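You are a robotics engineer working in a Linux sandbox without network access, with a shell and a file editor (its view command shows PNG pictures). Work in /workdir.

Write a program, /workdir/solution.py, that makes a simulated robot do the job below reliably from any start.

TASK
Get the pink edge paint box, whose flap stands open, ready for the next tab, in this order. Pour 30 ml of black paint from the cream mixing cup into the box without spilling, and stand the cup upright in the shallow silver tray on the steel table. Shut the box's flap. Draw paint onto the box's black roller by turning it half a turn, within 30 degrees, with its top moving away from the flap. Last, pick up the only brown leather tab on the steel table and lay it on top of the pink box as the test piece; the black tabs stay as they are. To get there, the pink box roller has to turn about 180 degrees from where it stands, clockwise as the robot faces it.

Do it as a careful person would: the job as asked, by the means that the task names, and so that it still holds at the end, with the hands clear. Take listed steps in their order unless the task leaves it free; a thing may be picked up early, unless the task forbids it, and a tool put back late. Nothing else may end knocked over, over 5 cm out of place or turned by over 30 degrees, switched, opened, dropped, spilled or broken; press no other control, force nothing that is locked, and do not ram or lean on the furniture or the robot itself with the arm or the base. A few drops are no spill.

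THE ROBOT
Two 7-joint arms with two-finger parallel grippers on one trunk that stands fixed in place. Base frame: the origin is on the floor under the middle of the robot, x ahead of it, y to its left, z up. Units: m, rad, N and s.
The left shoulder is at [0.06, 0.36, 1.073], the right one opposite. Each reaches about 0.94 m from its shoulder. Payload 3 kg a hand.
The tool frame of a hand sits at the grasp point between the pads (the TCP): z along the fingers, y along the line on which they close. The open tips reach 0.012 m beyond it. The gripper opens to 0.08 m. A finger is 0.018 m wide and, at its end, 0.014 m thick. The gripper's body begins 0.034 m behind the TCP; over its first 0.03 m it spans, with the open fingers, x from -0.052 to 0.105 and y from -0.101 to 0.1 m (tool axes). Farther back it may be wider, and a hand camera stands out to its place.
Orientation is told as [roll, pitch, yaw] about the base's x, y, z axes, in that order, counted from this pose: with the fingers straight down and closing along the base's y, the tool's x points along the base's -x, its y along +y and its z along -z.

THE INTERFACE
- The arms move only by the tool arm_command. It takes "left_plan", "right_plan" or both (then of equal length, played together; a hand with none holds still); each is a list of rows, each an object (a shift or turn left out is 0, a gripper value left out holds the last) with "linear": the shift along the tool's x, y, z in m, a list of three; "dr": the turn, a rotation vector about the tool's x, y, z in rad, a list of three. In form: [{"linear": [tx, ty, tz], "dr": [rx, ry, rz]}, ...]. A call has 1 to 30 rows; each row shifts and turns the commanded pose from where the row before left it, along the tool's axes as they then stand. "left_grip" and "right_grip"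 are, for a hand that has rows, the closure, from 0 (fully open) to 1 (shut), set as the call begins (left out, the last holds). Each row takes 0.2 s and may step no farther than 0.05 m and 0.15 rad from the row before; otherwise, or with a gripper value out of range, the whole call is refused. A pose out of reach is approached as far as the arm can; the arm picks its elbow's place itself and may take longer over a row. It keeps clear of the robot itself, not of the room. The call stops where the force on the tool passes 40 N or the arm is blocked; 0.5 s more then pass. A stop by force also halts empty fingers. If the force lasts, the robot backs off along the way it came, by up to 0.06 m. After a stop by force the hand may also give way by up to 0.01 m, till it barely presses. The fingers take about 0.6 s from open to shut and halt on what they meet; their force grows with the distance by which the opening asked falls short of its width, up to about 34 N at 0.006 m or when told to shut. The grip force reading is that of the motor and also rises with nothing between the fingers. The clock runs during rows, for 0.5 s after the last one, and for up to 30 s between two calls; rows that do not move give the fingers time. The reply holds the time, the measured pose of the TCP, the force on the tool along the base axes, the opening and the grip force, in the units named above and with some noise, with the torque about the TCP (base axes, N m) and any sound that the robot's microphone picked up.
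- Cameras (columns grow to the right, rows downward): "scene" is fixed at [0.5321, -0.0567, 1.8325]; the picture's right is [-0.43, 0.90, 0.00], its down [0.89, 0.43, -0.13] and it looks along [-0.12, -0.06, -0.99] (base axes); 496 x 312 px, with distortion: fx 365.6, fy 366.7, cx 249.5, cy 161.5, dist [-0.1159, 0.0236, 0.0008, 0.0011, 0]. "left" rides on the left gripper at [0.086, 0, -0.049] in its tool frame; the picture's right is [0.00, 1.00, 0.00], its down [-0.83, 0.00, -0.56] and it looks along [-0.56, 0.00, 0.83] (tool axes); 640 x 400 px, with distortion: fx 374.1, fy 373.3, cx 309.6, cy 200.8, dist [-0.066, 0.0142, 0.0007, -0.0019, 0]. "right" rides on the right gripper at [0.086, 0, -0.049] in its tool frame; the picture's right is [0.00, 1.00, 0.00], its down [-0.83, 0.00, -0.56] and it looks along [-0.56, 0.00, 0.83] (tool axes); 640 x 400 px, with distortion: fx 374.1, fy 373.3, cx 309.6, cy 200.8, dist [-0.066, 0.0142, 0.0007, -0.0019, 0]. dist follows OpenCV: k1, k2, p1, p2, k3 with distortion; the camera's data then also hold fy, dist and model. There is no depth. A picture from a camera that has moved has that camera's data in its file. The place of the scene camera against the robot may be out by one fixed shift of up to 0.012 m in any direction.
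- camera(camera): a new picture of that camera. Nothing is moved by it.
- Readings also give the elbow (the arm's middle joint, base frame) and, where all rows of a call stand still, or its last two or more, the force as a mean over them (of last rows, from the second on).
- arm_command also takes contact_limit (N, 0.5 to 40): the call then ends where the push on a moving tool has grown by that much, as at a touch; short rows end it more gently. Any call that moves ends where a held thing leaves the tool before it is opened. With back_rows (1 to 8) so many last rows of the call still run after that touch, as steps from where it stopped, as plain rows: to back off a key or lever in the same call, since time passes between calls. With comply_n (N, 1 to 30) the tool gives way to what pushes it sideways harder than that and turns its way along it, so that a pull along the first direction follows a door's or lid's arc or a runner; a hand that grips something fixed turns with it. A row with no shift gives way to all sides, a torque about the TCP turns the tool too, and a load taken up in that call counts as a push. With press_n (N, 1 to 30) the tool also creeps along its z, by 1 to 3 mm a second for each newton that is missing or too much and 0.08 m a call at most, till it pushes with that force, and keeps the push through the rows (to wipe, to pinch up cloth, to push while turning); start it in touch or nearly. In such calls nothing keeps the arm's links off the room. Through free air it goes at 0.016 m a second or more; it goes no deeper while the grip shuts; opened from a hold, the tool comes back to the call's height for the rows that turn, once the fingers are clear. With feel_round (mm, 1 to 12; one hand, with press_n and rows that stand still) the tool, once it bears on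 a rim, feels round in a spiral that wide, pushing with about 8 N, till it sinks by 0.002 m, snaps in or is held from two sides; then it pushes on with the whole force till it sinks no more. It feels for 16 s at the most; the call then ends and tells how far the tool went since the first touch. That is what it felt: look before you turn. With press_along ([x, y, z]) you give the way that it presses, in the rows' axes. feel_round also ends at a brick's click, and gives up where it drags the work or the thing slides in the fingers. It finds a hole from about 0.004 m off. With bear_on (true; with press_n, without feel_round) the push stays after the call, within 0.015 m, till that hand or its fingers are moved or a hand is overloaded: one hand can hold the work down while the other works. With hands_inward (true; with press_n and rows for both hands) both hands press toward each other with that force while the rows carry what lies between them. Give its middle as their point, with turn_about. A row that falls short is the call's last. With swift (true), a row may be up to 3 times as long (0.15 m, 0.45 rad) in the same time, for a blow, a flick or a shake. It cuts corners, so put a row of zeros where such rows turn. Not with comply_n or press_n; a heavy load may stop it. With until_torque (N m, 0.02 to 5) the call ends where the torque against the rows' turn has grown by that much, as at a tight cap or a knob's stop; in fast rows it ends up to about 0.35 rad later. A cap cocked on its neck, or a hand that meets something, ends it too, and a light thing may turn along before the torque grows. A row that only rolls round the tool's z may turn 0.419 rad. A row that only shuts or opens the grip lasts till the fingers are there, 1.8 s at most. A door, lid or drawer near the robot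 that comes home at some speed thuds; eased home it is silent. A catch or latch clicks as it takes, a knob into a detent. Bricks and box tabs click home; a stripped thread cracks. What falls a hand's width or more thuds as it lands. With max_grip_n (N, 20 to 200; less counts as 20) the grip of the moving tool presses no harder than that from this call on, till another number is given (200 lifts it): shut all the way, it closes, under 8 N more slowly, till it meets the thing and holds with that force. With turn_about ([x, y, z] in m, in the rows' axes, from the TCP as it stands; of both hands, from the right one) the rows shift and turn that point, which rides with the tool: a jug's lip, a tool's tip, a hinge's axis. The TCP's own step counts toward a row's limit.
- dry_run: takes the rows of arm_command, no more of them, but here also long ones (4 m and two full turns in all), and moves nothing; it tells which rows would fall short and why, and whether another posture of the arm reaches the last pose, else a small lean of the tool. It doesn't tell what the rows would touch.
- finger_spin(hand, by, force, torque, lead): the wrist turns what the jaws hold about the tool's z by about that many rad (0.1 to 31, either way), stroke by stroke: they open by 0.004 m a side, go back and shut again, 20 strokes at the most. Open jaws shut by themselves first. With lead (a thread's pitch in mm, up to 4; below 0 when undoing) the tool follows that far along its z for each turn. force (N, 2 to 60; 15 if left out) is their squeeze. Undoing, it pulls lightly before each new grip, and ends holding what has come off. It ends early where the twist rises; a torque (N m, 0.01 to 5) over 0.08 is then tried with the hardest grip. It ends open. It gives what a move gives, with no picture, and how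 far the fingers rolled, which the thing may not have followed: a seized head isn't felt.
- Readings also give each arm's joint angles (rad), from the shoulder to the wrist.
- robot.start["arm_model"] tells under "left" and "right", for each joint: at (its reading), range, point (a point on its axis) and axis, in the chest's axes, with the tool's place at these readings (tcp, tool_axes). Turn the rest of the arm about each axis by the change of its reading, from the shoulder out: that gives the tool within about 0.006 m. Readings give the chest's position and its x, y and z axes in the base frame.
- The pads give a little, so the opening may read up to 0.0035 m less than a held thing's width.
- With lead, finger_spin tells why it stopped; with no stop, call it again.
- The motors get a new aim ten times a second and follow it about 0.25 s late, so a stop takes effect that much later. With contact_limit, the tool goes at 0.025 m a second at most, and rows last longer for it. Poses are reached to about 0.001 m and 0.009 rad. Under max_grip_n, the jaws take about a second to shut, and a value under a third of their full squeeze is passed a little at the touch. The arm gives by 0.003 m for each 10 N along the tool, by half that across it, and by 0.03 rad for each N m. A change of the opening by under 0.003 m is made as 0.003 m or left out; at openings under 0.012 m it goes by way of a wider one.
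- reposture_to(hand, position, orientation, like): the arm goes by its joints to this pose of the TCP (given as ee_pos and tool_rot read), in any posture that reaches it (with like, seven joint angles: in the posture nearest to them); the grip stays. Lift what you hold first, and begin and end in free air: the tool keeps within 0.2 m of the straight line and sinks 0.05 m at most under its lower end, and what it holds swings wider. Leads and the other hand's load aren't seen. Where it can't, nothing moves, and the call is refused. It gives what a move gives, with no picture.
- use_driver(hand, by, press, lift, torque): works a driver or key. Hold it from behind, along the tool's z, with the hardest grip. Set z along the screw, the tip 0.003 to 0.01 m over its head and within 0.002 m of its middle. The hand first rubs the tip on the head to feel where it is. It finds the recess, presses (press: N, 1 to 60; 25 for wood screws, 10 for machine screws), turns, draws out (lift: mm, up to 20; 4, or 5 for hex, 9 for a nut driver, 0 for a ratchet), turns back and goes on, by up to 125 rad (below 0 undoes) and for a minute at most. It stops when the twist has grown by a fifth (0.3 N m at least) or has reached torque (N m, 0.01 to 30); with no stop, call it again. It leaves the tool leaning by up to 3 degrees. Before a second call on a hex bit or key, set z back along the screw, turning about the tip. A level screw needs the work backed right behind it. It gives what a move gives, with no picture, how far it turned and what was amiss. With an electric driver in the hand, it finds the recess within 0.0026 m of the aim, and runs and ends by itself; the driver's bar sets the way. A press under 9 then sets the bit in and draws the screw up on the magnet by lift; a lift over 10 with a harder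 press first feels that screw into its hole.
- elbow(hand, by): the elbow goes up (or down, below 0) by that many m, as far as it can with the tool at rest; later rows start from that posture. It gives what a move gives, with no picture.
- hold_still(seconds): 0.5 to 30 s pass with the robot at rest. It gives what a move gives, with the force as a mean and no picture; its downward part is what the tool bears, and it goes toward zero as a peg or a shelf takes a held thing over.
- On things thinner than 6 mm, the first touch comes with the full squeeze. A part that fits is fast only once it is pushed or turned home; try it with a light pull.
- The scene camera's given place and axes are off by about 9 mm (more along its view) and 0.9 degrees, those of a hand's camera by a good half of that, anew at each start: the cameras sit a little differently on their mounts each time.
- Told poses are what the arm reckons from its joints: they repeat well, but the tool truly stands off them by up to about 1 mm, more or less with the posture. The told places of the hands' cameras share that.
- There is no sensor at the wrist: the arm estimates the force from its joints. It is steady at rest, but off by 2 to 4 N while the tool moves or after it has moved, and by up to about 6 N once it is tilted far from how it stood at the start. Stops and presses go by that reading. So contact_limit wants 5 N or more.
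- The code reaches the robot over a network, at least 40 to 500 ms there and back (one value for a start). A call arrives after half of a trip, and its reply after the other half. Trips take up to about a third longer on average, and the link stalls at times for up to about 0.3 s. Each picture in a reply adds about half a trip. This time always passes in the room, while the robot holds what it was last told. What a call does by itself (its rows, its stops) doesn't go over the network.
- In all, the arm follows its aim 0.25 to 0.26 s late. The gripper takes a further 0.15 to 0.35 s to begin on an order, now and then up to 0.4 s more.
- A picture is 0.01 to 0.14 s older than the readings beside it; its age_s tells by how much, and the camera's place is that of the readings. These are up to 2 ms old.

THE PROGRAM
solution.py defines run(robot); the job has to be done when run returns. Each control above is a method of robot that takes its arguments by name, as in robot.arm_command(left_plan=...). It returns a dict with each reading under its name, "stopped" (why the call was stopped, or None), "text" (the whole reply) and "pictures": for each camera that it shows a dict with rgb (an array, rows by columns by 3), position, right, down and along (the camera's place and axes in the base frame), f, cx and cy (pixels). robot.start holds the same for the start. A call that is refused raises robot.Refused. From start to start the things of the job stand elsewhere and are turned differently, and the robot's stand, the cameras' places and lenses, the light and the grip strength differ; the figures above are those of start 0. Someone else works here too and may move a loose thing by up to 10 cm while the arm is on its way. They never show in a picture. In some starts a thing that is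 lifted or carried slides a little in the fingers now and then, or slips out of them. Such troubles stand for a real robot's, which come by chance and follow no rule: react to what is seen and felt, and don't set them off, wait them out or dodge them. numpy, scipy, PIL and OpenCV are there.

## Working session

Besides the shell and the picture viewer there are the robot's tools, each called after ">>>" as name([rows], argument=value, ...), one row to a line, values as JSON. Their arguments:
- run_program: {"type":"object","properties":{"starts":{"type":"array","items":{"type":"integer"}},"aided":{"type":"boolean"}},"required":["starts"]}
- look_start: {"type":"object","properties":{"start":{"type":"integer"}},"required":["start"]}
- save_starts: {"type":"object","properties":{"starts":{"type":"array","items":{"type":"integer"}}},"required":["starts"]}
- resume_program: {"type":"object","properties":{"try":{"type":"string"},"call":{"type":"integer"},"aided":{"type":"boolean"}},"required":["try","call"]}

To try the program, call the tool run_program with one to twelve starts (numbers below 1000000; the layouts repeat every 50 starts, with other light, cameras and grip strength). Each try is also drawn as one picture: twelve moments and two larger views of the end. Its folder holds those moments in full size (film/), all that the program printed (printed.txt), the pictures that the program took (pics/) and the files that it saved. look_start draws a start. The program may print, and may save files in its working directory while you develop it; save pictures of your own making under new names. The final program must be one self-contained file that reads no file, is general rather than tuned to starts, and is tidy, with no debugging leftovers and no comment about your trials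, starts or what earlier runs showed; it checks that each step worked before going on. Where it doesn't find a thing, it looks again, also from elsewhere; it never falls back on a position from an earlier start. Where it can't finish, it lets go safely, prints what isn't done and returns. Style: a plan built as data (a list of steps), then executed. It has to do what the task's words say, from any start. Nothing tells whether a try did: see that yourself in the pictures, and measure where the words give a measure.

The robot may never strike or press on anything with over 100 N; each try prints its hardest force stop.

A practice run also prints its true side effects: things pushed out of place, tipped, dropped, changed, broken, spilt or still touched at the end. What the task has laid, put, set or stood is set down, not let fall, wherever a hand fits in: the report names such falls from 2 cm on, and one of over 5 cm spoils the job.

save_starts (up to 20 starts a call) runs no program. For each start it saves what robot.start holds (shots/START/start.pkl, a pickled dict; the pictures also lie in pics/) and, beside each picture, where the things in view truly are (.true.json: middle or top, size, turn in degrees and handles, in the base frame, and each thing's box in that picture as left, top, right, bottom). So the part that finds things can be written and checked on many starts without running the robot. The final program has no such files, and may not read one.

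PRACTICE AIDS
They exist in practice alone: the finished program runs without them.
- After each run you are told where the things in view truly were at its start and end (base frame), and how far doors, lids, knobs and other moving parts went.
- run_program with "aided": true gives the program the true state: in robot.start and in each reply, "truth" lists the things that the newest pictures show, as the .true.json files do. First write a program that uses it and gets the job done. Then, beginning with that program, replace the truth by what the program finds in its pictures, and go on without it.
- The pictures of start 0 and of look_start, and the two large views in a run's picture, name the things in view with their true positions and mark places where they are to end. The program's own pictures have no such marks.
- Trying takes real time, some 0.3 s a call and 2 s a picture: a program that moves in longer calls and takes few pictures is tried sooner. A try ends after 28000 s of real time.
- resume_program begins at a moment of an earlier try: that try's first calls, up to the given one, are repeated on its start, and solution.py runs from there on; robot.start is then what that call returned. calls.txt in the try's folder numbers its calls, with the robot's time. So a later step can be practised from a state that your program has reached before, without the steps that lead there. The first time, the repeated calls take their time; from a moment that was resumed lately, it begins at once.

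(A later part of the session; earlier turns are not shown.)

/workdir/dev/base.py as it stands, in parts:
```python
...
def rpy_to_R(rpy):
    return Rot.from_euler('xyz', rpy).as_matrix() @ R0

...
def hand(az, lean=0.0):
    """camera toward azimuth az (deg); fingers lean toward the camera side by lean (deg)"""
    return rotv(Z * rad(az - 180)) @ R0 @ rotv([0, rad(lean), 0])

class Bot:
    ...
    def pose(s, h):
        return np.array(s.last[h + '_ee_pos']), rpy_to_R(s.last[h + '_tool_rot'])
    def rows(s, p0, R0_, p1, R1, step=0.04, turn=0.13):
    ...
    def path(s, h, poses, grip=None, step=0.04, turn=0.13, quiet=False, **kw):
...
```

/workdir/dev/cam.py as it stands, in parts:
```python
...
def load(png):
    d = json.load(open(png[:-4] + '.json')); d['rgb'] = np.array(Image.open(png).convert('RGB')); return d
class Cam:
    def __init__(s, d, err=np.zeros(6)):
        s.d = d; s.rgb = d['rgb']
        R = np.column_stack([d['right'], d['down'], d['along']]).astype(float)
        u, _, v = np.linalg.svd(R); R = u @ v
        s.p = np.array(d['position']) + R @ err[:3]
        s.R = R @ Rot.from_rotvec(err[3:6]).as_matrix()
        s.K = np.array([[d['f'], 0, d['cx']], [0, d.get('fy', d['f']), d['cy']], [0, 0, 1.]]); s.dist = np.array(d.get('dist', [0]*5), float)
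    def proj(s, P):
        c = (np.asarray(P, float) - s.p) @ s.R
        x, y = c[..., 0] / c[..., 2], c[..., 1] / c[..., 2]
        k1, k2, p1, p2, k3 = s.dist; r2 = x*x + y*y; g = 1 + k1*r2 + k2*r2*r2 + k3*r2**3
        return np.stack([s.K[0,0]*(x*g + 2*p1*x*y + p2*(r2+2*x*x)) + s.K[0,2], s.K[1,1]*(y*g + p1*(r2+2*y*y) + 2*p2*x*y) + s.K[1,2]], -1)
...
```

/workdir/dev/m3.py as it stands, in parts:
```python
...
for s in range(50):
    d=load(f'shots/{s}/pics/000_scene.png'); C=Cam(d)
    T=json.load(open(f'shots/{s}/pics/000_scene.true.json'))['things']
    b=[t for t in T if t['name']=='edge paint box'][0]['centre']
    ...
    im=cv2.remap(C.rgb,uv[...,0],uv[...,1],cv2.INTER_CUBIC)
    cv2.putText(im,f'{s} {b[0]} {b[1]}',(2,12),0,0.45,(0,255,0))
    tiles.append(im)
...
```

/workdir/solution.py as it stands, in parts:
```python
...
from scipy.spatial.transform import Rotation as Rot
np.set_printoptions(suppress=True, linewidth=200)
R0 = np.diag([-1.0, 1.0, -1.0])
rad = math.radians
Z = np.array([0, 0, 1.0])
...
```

>>> resume_program(try="010_start0", call=46, aided=true)

```text
start 0: the program ran to its end; ended at 87 s after 14 calls; force stops 0; side effects: none; picture: runs/011_start0/film.png
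truly, at the start (base frame, m): mixing cup middle [0.584, -0.207, 0.795], turned 48.0 degrees; edge paint box middle [0.41, -0.144, 0.788], turned -95.0 degrees; drying tray middle [0.75, -0.195, 0.758], turned 0.0 degrees; pink paint box flap middle [0.41, -0.145, 0.838], turned to 115.0 degrees (shut 0.0, open 115.0); pink box roller middle [0.408, -0.174, 0.794], turned to 0.0 degrees (shut 0.0, open 360.0); leather tab middle [0.622, 0.09, 0.758], turned -68.0 degrees; leather tab middle [0.595, 0.08, 0.758], turned -39.0 degrees; leather tab middle [0.611, 0.09, 0.756], turned 33.0 degrees; leather tab middle [0.569, 0.092, 0.758], turned 1.0 degrees; leather tab middle [0.689, 0.126, 0.758], turned -51.0 degrees; leather tab middle [0.672, 0.112, 0.756], turned -4.0 degrees; leather tab middle [0.644, 0.098, 0.754], turned 14.0 degrees; leather tab middle [0.677, 0.121, 0.755], turned 25.0 degrees; leather tab middle [0.612, 0.094, 0.752], turned 7.0 degrees; leather tab middle [0.576, 0.096, 0.753], turned 3.0 degrees; leather tab middle [0.566, 0.082, 0.756], turned -33.0 degrees
truly, at the end (base frame, m): mixing cup middle [0.584, -0.207, 0.795], turned 48.0 degrees; edge paint box middle [0.411, -0.141, 0.788], turned -95.0 degrees; drying tray middle [0.75, -0.195, 0.758], turned 0.0 degrees; pink paint box flap middle [0.414, -0.1, 0.807], turned to -0.0 degrees (shut 0.0, open 115.0); pink box roller middle [0.409, -0.171, 0.794], turned to 164.0 degrees (shut 0.0, open 360.0); leather tab middle [0.415, -0.103, 0.809], turned 175.0 degrees; round bamboo stand middle [0.425, -0.149, 0.759], turned -90.0 degrees; leather tab middle [0.475, -0.068, 0.755], turned -63.0 degrees; leather tab middle [0.469, -0.046, 0.754], turned -45.0 degrees; leather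 tab middle [0.494, -0.086, 0.755], turned -35.0 degrees; leather tab middle [0.489, -0.073, 0.752], turned 10.0 degrees; leather tab middle [0.484, -0.056, 0.752], turned 20.0 degrees; leather tab middle [0.51, -0.094, 0.761], turned 11.0 degrees; leather tab middle [0.493, -0.049, 0.759], turned -43.0 degrees; leather tab middle [0.471, -0.025, 0.76], turned -30.0 degrees; leather tab middle [0.39, -0.018, 0.751], turned -58.0 degrees
truly, parts that move: pink paint box flap turns from 0 (shut) to 115 (open) degrees: 115 at the start, -0 to 115 on the way, -0 at the end; pink box roller turns from 0 (shut) to 360 (open) degrees: 0 at the start, 0 to 164.5 on the way, 164 at the end
stopped stopped in row 9 (left hand): the force on the tool changed by as much as was asked; the commanded pose now lies on the row's line, as far along as the tool got
l t 68.7 [0.3919 0.3691 0.7625] err [-0.1  1.1  7.5] [ 0.    0.29 -0.32] F [-1.7, 0.2, 0.9] op 0.0323 0.1 q [-0.02  0.28 -0.02  2.88 -0.08 -0.01 -1.25]
     [([0.392, 0.368, 0.751], 106.0, 0)]
l t 70.5 [0.3915 0.3687 0.7626] err [-0.4 -0.4 -0.1] [-0.11 -0.11  0.31] F [0.0, -0.2, 0.8] op 0.0148 17.1 q [-0.05  0.28  0.    2.88 -0.08 -0.01 -1.26]
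     [([0.392, 0.368, 0.752], 106.0, 1)]
l t 71.4 [0.3915 0.3687 0.7626] err [-0.4 -0.4 -0.1] [-0.06 -0.11  0.37] F [-0.1, -0.1, 0.8] op 0.0144 19.7 q [-0.05  0.28  0.    2.88 -0.08 -0.01 -1.26]
     [([0.392, 0.368, 0.752], 106.0, 1)]
l t 72.8 [0.3917 0.3687 0.7922] err [-0.2 -0.4 -0.3] [-0.11 -0.11  0.31] F [-0.5, -0.4, -0.2] op 0.0144 19.7 q [-0.1   0.14  0.06  2.91 -0.07  0.09 -1.28]
     [([0.392, 0.368, 0.781], 106.0, 1)]
     [([0.392, 0.368, 0.781], 106.0, 1)]
l t 74.5 [0.3909 0.3692 0.8819] err [-1.   0.1 -0.6] [ 0.   -0.11  0.43] F [-1.3, 0.0, 0.1] op 0.0144 19.4 q [-0.12 -0.25  0.11  2.94  0.06  0.45 -1.37]
     [([0.391, 0.368, 0.871], 106.0, 1)]
l t 78.4 [ 0.4121 -0.1054  0.8715] err [-2.   0.7  1.5] [ 0.23 -0.   -0.  ] F [-0.7, 0.2, 1.1] op 0.0144 20.2 q [ 0.46  0.44  0.47  2.09 -0.31  0.68  1.05]
     [([0.414, -0.105, 0.861], 175.0, 1)]
     [([0.414, -0.105, 0.861], 175.0, 1)]
l t 80.7 [ 0.4127 -0.1064  0.8301] err [-1.4 -0.3  0.1] [ 0.23 -0.   -0.  ] F [-0.7, 0.1, 1.9] op 0.0144 19.9 q [ 0.5   0.53  0.42  2.08 -0.36  0.61  1.09]
     [([0.415, -0.106, 0.819], 175.0, 1)]
stopped stopped in row 8 (left hand): the force on the tool changed by as much as was asked; the commanded pose now lies on the row's line, as far along as the tool got
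l t 83.0 [ 0.4127 -0.107   0.8202] err [-1.4 -0.9  5.2] [ 0.23 -0.   -0.  ] F [-0.9, -1.2, 3.1] op 0.0144 20.1 q [ 0.51  0.55  0.41  2.07 -0.38  0.59  1.09]
     [([0.415, -0.107, 0.81], 175.0, 1)]
l t 84.5 [ 0.4124 -0.1064  0.8212] err [-0.3  0.6  0.5] [ 0.23 -0.   -0.  ] F [-0.8, -1.2, 1.3] op 0.0277 0.0 q [ 0.51  0.55  0.41  2.08 -0.38  0.59  1.09]
     [([0.415, -0.103, 0.809], 175.0, 0)]
l t 86.4 [ 0.4126 -0.1062  0.8803] err [-0.1  0.8  0.1] [ 0.23 -0.   -0.  ] F [-0.9, -0.3, 0.1] op 0.0277 0.2 q [ 0.46  0.42  0.47  2.09 -0.29  0.69  1.04]
     [([0.415, -0.103, 0.809], 175.0, 0)]
     [([0.415, -0.103, 0.809], 175.0, 0)]
```

View /workdir/tmp/m.png

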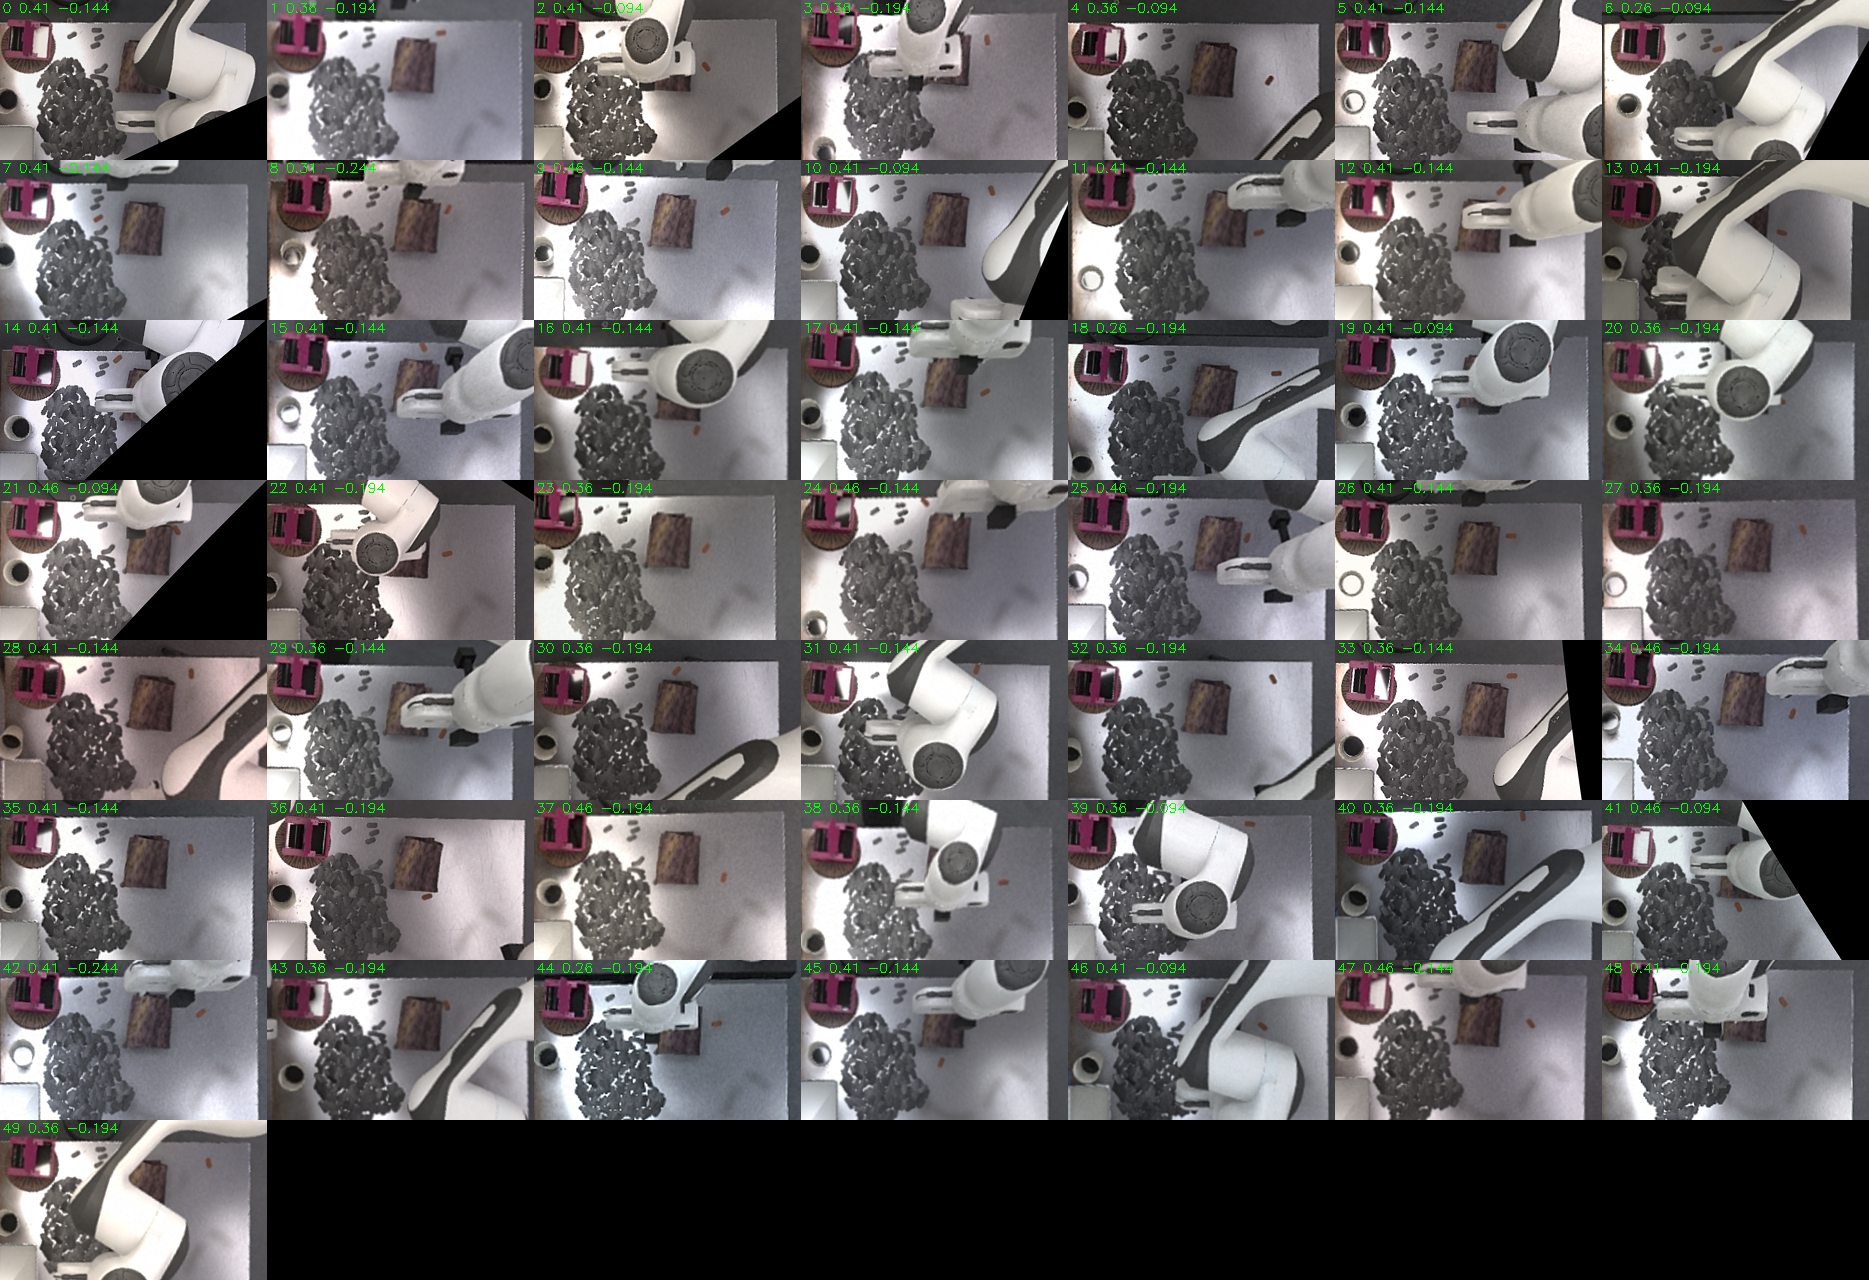

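```bash
cd /workdir
cat > dev/m4.py <<'EOF'
import sys,pickle; sys.path.insert(0,'dev')
from cam import *
tiles=[]
for s in range(12):
  for h in ('left','right'):
    d=load(f'shots/{s}/pics/000_{h}.png')
    if h=='right' or s<3: print(s,h,d['f'],d['fy'],d['cx'],d['cy'],d['dist'])
    im=d['rgb'].copy()
    for x in (100,160,460,520): im[::4,x]=(0,255,0)
    im[330,::4]=(0,255,0)
    tiles.append(np.hstack([im[290:,30:200],im[290:,420:590]]))
Image.fromarray(np.vstack([np.hstack(tiles[i*4:i*4+4]) for i in range(6)])).save('tmp/m.png')
EOF
python3 dev/m4.py
```

```text
0 left 374.1 373.3 309.6 200.8 [-0.066, 0.0142, 0.0007, -0.0019, 0]
0 right 374.1 373.3 309.6 200.8 [-0.066, 0.0142, 0.0007, -0.0019, 0]
1 left 374.1 373.3 309.6 200.8 [-0.066, 0.0142, 0.0007, -0.0019, 0]
1 right 374.1 373.3 309.6 200.8 [-0.066, 0.0142, 0.0007, -0.0019, 0]
2 left 374.1 373.3 309.6 200.8 [-0.066, 0.0142, 0.0007, -0.0019, 0]
2 right 374.1 373.3 309.6 200.8 [-0.066, 0.0142, 0.0007, -0.0019, 0]
3 right 374.1 373.3 309.6 200.8 [-0.066, 0.0142, 0.0007, -0.0019, 0]
4 right 374.1 373.3 309.6 200.8 [-0.066, 0.0142, 0.0007, -0.0019, 0]
5 right 374.1 373.3 309.6 200.8 [-0.066, 0.0142, 0.0007, -0.0019, 0]
6 right 374.1 373.3 309.6 200.8 [-0.066, 0.0142, 0.0007, -0.0019, 0]
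7 right 374.1 373.3 309.6 200.8 [-0.066, 0.0142, 0.0007, -0.0019, 0]
8 right 374.1 373.3 309.6 200.8 [-0.066, 0.0142, 0.0007, -0.0019, 0]
9 right 374.1 373.3 309.6 200.8 [-0.066, 0.0142, 0.0007, -0.0019, 0]
10 right 374.1 373.3 309.6 200.8 [-0.066, 0.0142, 0.0007, -0.0019, 0]
11 right 374.1 373.3 309.6 200.8 [-0.066, 0.0142, 0.0007, -0.0019, 0]
```

View /workdir/tmp/m.png

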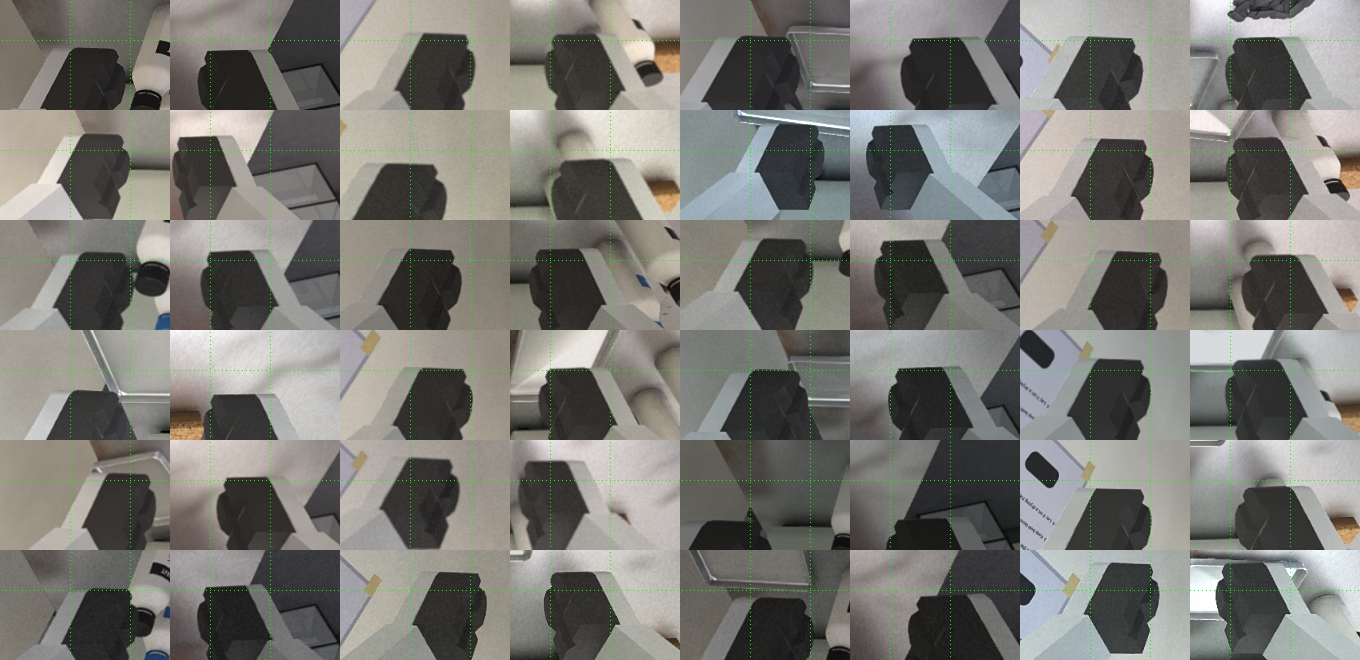

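```bash
cd /workdir; cat > dev/m5.py <<'EOF'
import sys,pickle; sys.path.insert(0,'dev')
from cam import *
from base import rpy_to_R
o=[];st0=[]
for s in range(50):
    st=pickle.load(open(f'shots/{s}/start.pkl','rb'))
    for h in ('left','right'):
        R=rpy_to_R(st[h+'_tool_rot']);d=st['pictures'][h]
        o.append(np.r_[R.T@(d['position']-st[h+'_ee_pos']),R.T@d['along']])
    st0.append(np.r_[st['left_ee_pos'],st['right_ee_pos'],st['left_tool_rot'],st['right_tool_rot']])
o=np.array(o);print(o.mean(0).round(4),o.std(0).round(4)); st0=np.array(st0);print(st0.min(0),st0.max(0),sep='\n')
tiles=[]
for s in (1,3,8,11,16,20,23,24,38,44,48,6):
    d=load(f'shots/{s}/pics/000_scene.png'); C=Cam(d)
    T=json.load(open(f'shots/{s}/pics/000_scene.true.json'))['things']
    b=[t for t in T if t['name']=='edge paint box'][0]['centre']
    X,Y=np.meshgrid(np.arange(0.2,0.95,0.002)+b[0],np.arange(-0.22,0.38,0.002)+b[1],indexing='ij')
    uv=C.proj(np.dstack([X,Y,np.full(X.shape,0.75)])).astype(np.float32)
    im=cv2.remap(C.rgb,uv[...,0],uv[...,1],cv2.INTER_CUBIC)
    im[10::50,10::50]=(255,0,0);im[11::50,10::50]=(255,0,0);im[10::50,11::50]=(255,0,0);im[11::50,11::50]=(255,0,0)
    cv2.putText(im,f'{s} {b[0]} {b[1]}',(2,12),0,0.45,(0,255,0))
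    tiles.append(im)
Image.fromarray(np.vstack([np.hstack(tiles[i*6:i*6+6]) for i in range(2)])).save('tmp/m.png')
EOF
python3 dev/m5.py
```

```text
[ 0.086   0.     -0.0489 -0.5625  0.0002  0.8268] [0.0003 0.0003 0.0008 0.0009 0.001  0.0006]
[ 0.3332 -0.0369  1.0383  0.3688 -0.4873  1.0355 -0.002  -0.002  -0.003  -0.002  -0.002  -0.002 ]
[ 0.6797  0.2186  1.1436  0.6189 -0.206   1.1415  0.      0.002   0.002   0.002   0.002   0.002 ]
```

View /workdir/tmp/m.png

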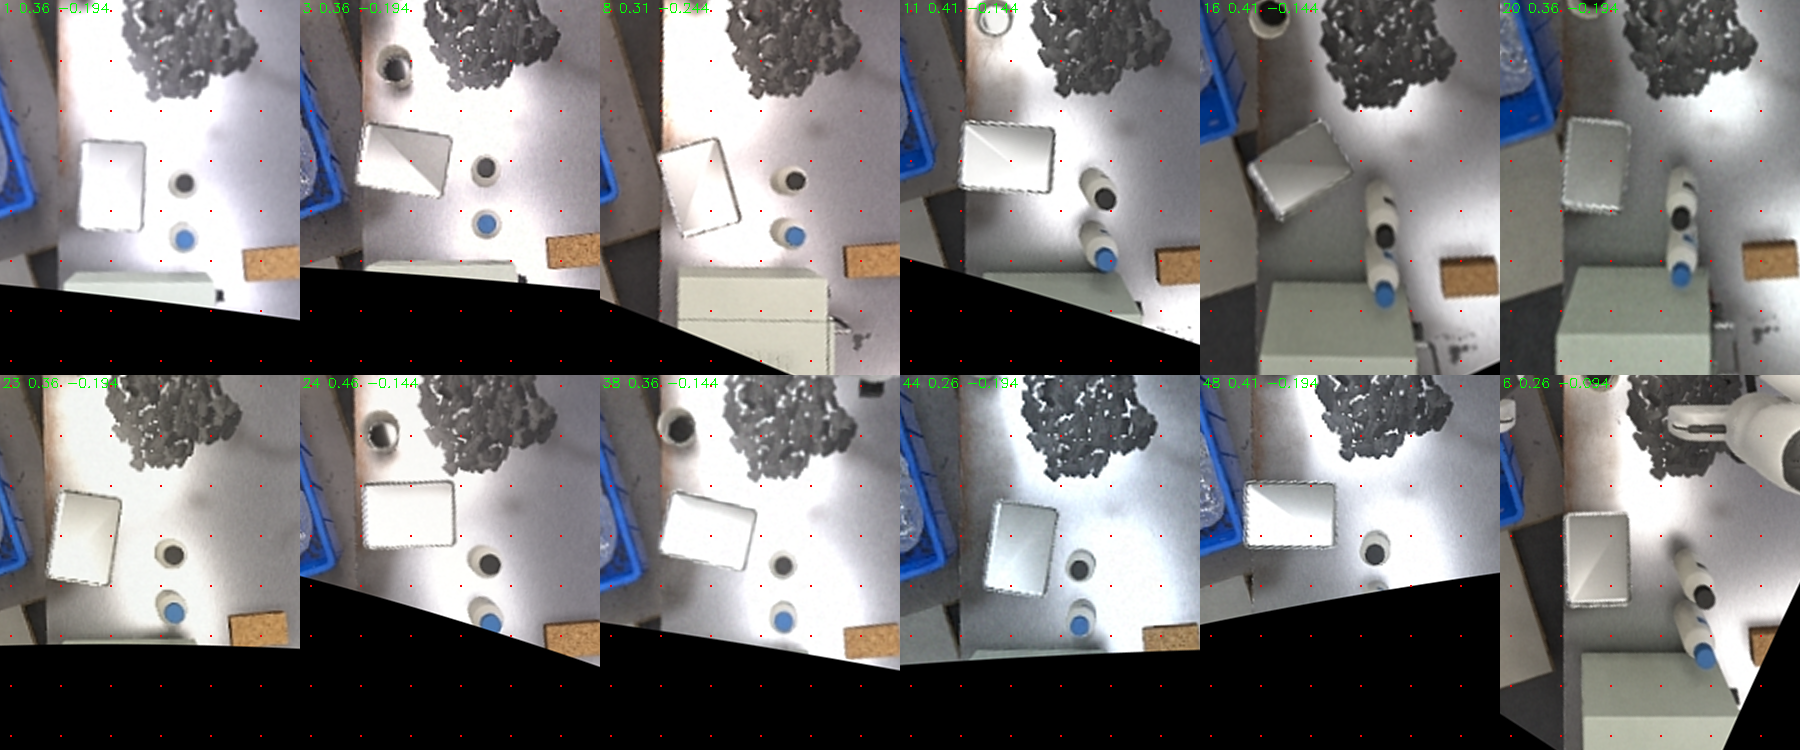

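```bash
cd /workdir; mkdir -p src; cat > src/10_head.py <<'EOF'
"""Ready the edge paint box: pour, stand the cup in the tray, shut the flap, turn the roller, lay the tab."""
import math

import cv2
import numpy as np
from scipy.ndimage import gaussian_filter, gaussian_filter1d, map_coordinates
from scipy.optimize import brentq, least_squares
from scipy.spatial.transform import Rotation

UP = np.array([0.0, 0.0, 1.0])

# The robot. Lengths are in m and named angles in degrees.
FINGERS_DOWN = np.diag([-1.0, 1.0, -1.0])
SHOULDER = {"left": np.array([0.06, 0.36, 1.073]), "right": np.array([0.06, -0.36, 1.073])}
CAMERA_AT = np.array([0.086, 0.0, -0.049])
CAMERA_ALONG = np.array([-0.5623, 0.0, 0.827])
CAMERA_LEAN = 34.2
TIP = 0.012
FULL_OPENING = 0.08


class Trouble(Exception):
    """A step did not work."""


def turn(vector):
    return Rotation.from_rotvec(vector).as_matrix()


def heading(degrees):
    return np.array([math.cos(math.radians(degrees)), math.sin(math.radians(degrees)), 0.0])


def bearing(vector):
    return math.degrees(math.atan2(vector[1], vector[0]))


def wrap(degrees, period=360.0):
    return (degrees + period / 2) % period - period / 2


def hand_axes(azimuth, lean):
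    """Tool axes with the hand's camera toward `azimuth` and the fingers leaning that way by `lean`."""
    return turn(UP * math.radians(azimuth - 180)) @ FINGERS_DOWN @ turn([0, math.radians(lean), 0])

EOF
cat > src/20_cam.py <<'EOF'

# ---------------------------------------------------------------- pictures

class View:
    """A picture with its camera; `mount` corrects the camera's shift and turn, in its own axes."""

    def __init__(self, picture, mount=np.zeros(6)):
        self.picture = picture
        self.rgb = np.asarray(picture["rgb"], np.float32)
        u, _, vt = np.linalg.svd(np.column_stack([picture["right"], picture["down"], picture["along"]]))
        self.told = (np.array(picture["position"], float), u @ vt)
        self.focal = np.array([picture["f"], picture.get("fy", picture["f"])], float)
        self.middle = np.array([picture["cx"], picture["cy"]], float)
        self.dist = np.array(picture.get("dist", np.zeros(5)), float)
        self.remount(mount)

    def remount(self, mount):
        self.position = self.told[0] + self.told[1] @ mount[:3]
        self.axes = self.told[1] @ turn(mount[3:6])

    def project(self, points):
        c = (np.asarray(points, float) - self.position) @ self.axes
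        depth = np.maximum(c[..., 2], 1e-3)
        x, y = np.clip(c[..., 0] / depth, -1.5, 1.5), np.clip(c[..., 1] / depth, -1.5, 1.5)
        k1, k2, p1, p2, k3 = self.dist
        r2 = x * x + y * y
        gain = 1 + r2 * (k1 + r2 * (k2 + r2 * k3))
        bent = [x * gain + 2 * p1 * x * y + p2 * (r2 + 2 * x * x), y * gain + p1 * (r2 + 2 * y * y) + 2 * p2 * x * y]
        return np.stack(bent, -1) * self.focal + self.middle

    def on_level(self, pixels, z):
        """Where the rays of these pixels meet the height z."""
        lens = np.array([[self.focal[0], 0, self.middle[0]], [0, self.focal[1], self.middle[1]], [0, 0, 1]])
        flat = cv2.undistortPoints(np.asarray(pixels, float).reshape(-1, 1, 2), lens, self.dist).reshape(-1, 2)
        rays = np.c_[flat, np.ones(len(flat))] @ self.axes.T
        return self.position + rays * ((z - self.position[2]) / np.minimum(rays[:, 2:], -1e-3))

    def shows(self, pixels, margin=2):
        rows, columns = self.rgb.shape[:2]
        return ((pixels >= margin) & (pixels <= np.array([columns, rows]) - 1 - margin)).all(-1)

    def level_map(self, middle, half, cell):
        """The picture laid flat at the height of `middle`, rows along x: colours, which are seen, places."""
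        steps = np.arange(-round(half / cell), round(half / cell) + 1) * cell
        places = middle + np.stack(np.meshgrid(steps, steps, [0.0], indexing="ij"), -1)[:, :, 0]
        pixels = self.project(places).astype(np.float32)
        colours = cv2.remap(self.rgb, pixels[..., 0], pixels[..., 1], cv2.INTER_LINEAR, borderMode=cv2.BORDER_REPLICATE)
        return colours, self.shows(pixels), places


def sample(image, pixels):
    return map_coordinates(image, [pixels[..., 1], pixels[..., 0]], order=1, mode="nearest")


def peak(values):
    """Index, to a fraction of a step, and height of the highest value along the last axis."""
    i = np.clip(values.argmax(-1), 1, values.shape[-1] - 2)
    a, b, c = (np.take_along_axis(values, (i + k)[..., None], -1)[..., 0] for k in (-1, 0, 1))
    return i + np.clip(0.5 * (a - c) / np.minimum(a - 2 * b + c, -1e-9), -1, 1), b

EOF
cat > src/50_arm.py <<'EOF'

# ---------------------------------------------------------------- arms

class Arm:
    """One arm. A pose is (TCP position, azimuth, lean), as in hand_axes; the azimuth does not wrap."""

    def __init__(self, robot, side):
        self.robot, self.side = robot, side
        self.reading = robot.start
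        self.mount = np.zeros(6)
        self.aim, self.aim_axes = self.measured()
        self.azimuth, self.lean = 180.0, 0.0
        self.take_angles()

    def read(self, name):
        return self.reading[f"{self.side}_{name}"]

    def measured(self):
        return np.array(self.read("ee_pos")), Rotation.from_euler("xyz", self.read("tool_rot")).as_matrix() @ FINGERS_DOWN

    def take_angles(self):
        ahead = np.cross(UP, self.aim_axes[:, 1])
        self.azimuth += wrap(bearing(ahead) - self.azimuth)
        self.lean = math.degrees(math.atan2(self.aim_axes[:, 2] @ ahead, -self.aim_axes[2, 2]))

    @property
    def pose(self):
        return self.aim.copy(), self.azimuth, self.lean

    def rows(self, poses, speed, spin):
        """Rows from the commanded pose through `poses`, at most `speed` m/s and `spin` degrees/s."""
        rows, place, axes, before = [], self.aim, self.aim_axes, self.pose
        for pose in poses:
            swing = math.hypot(pose[1] - before[1], pose[2] - before[2])
            count = max(1, math.ceil(5 * max(np.linalg.norm(pose[0] - before[0]) / speed, swing / spin)))
            for share in np.arange(1, count + 1) / count:
                to, azimuth, lean = (a + share * (b - a) for a, b in zip(before, pose))
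                to_axes = hand_axes(azimuth, lean)
                rows.append({"linear": (axes.T @ (to - place)).tolist(),
                             "dr": Rotation.from_matrix(axes.T @ to_axes).as_rotvec().tolist()})
                place, axes = to, to_axes
            before = pose
        return rows

    def go(self, *poses, speed=0.2, spin=35.0, opening=None, **options):
        """Move through the poses; returns why the move was stopped, or None."""
        rows = self.rows(poses, speed, spin)
        if opening is not None:
            options[f"{self.side}_grip"] = 1 - opening / FULL_OPENING
        calls = math.ceil(len(rows) / 30)
        for part in np.array_split(np.arange(len(rows)), calls):
            self.reading = self.robot.arm_command(**{f"{self.side}_plan": [rows[i] for i in part]}, **options)
            if self.reading["stopped"]:
                break
        goal, self.azimuth, self.lean = poses[-1]
        goal_axes = hand_axes(self.azimuth, self.lean)
        place, axes = self.measured()
        twist = Rotation.from_matrix(goal_axes.T @ axes).as_rotvec()
        self.arrived = not self.reading["stopped"] and np.linalg.norm(place - goal) < 0.006 and np.linalg.norm(twist) < 0.03
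        #DBG
        LOG(f"{self.side[0]} t={self.reading['time']} {goal.round(4)} az {self.azimuth:.0f} ln {self.lean:.1f} err {(1000*(place-goal)).round(1)} {np.degrees(np.linalg.norm(twist)):.1f} F {self.read('contact_force')} op {self.read('opening')} q {np.round(self.read('joint angles'),2)} {'' if self.arrived else 'MISS ' + str(self.reading['stopped'])[:90]}")
        #END
        trust = 0.4 if self.arrived else 1.0
        self.aim, self.aim_axes = goal + trust * (place - goal), goal_axes @ turn(trust * twist)
        if not self.arrived:
            self.take_angles()
        return self.reading["stopped"]

    def viewpoint(self, target, distance, azimuth, lean):
        """The pose from which the hand's camera looks at `target` from that far."""
        axes = hand_axes(azimuth, lean)
        return target - axes @ (CAMERA_ALONG * distance + CAMERA_AT), azimuth, lean

    def look(self):
        return View(self.robot.camera(camera=self.side)["pictures"][self.side], self.mount)

EOF
cat > dev/build.py <<'EOF'
import sys,re,glob
# usage: build.py [final | extra-run-file]
arg=sys.argv[1] if len(sys.argv)>1 else ''
s=''.join(open(f).read() for f in sorted(glob.glob('/workdir/src/*.py')))
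if arg=='final':
    s=re.sub(r'[ ]*#DBG\n.*?#END\n','',s,flags=re.S)
else:
    s=s.replace('UP = np.array([0.0, 0.0, 1.0])','np.set_printoptions(suppress=True, linewidth=200)\nLOG = print\nUP = np.array([0.0, 0.0, 1.0])',1)
    if arg and arg!='lib': s+='\n\n'+open(arg).read()
s=re.sub(r'\n{4,}','\n\n\n',s).rstrip()+'\n'
open('/workdir/dev/lib.py' if arg=='lib' else '/workdir/solution.py','w').write(s)
compile(s,'solution.py','exec')
EOF
cat > dev/collect.py <<'EOF'
def run(robot):
    L, R = Arm(robot, 'left'), Arm(robot, 'right')
    T = {t['name']: t for t in robot.start['truth']}
    box = np.array(T['edge paint box']['centre']) * [1, 1, 0] + UP * 0.808
    L.go((np.array([0.45, 0.33, 1.12]), 180.0, 0.0))
    for d, az, lean in [(0.30, 180, 30), (0.22, 200, 10), (0.24, 270, 35), (0.26, 350, 0)]:
        R.go(R.viewpoint(box, d, az, lean)); R.look()
    R.go(R.viewpoint(box + [0.26, -0.03, 0], 0.36, 350, 30)); R.look()
    R.go(R.viewpoint(box + [0.46, -0.03, 0], 0.38, 360, 45)); R.look()
    T = {t['name']: t for t in robot.camera(camera='scene')['truth']}
    if 'drying tray' in T:
        tray = np.array(T['drying tray']['centre'])
        az = 360 + bearing(tray - SHOULDER['right'])
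        R.go(R.viewpoint(tray, 0.30, az, 45)); R.look()
    if 'mixing cup' in T:
        cup = np.array(T['mixing cup']['centre']) * [1, 1, 0] + UP * 0.84
        R.go(R.viewpoint(cup, 0.2, 350, 35)); R.look()
        R.go((cup + UP * 0.05, 350, 35)); R.look()
    R.go((np.array([0.45, -0.45, 1.12]), 350.0, 0.0))
    for d, az, lean in [(0.30, 180, 30), (0.22, 175, 0), (0.24, 85, 35), (0.26, 40, 5)]:
        L.go(L.viewpoint(box, d, az, lean)); L.look()
    L.go(L.viewpoint(box + [0.08, 0.38, -0.058], 0.42, 180, 25)); L.look()
    robot.camera(camera='scene')
EOF
python3 dev/build.py dev/collect.py
```

```text
(no output)
```

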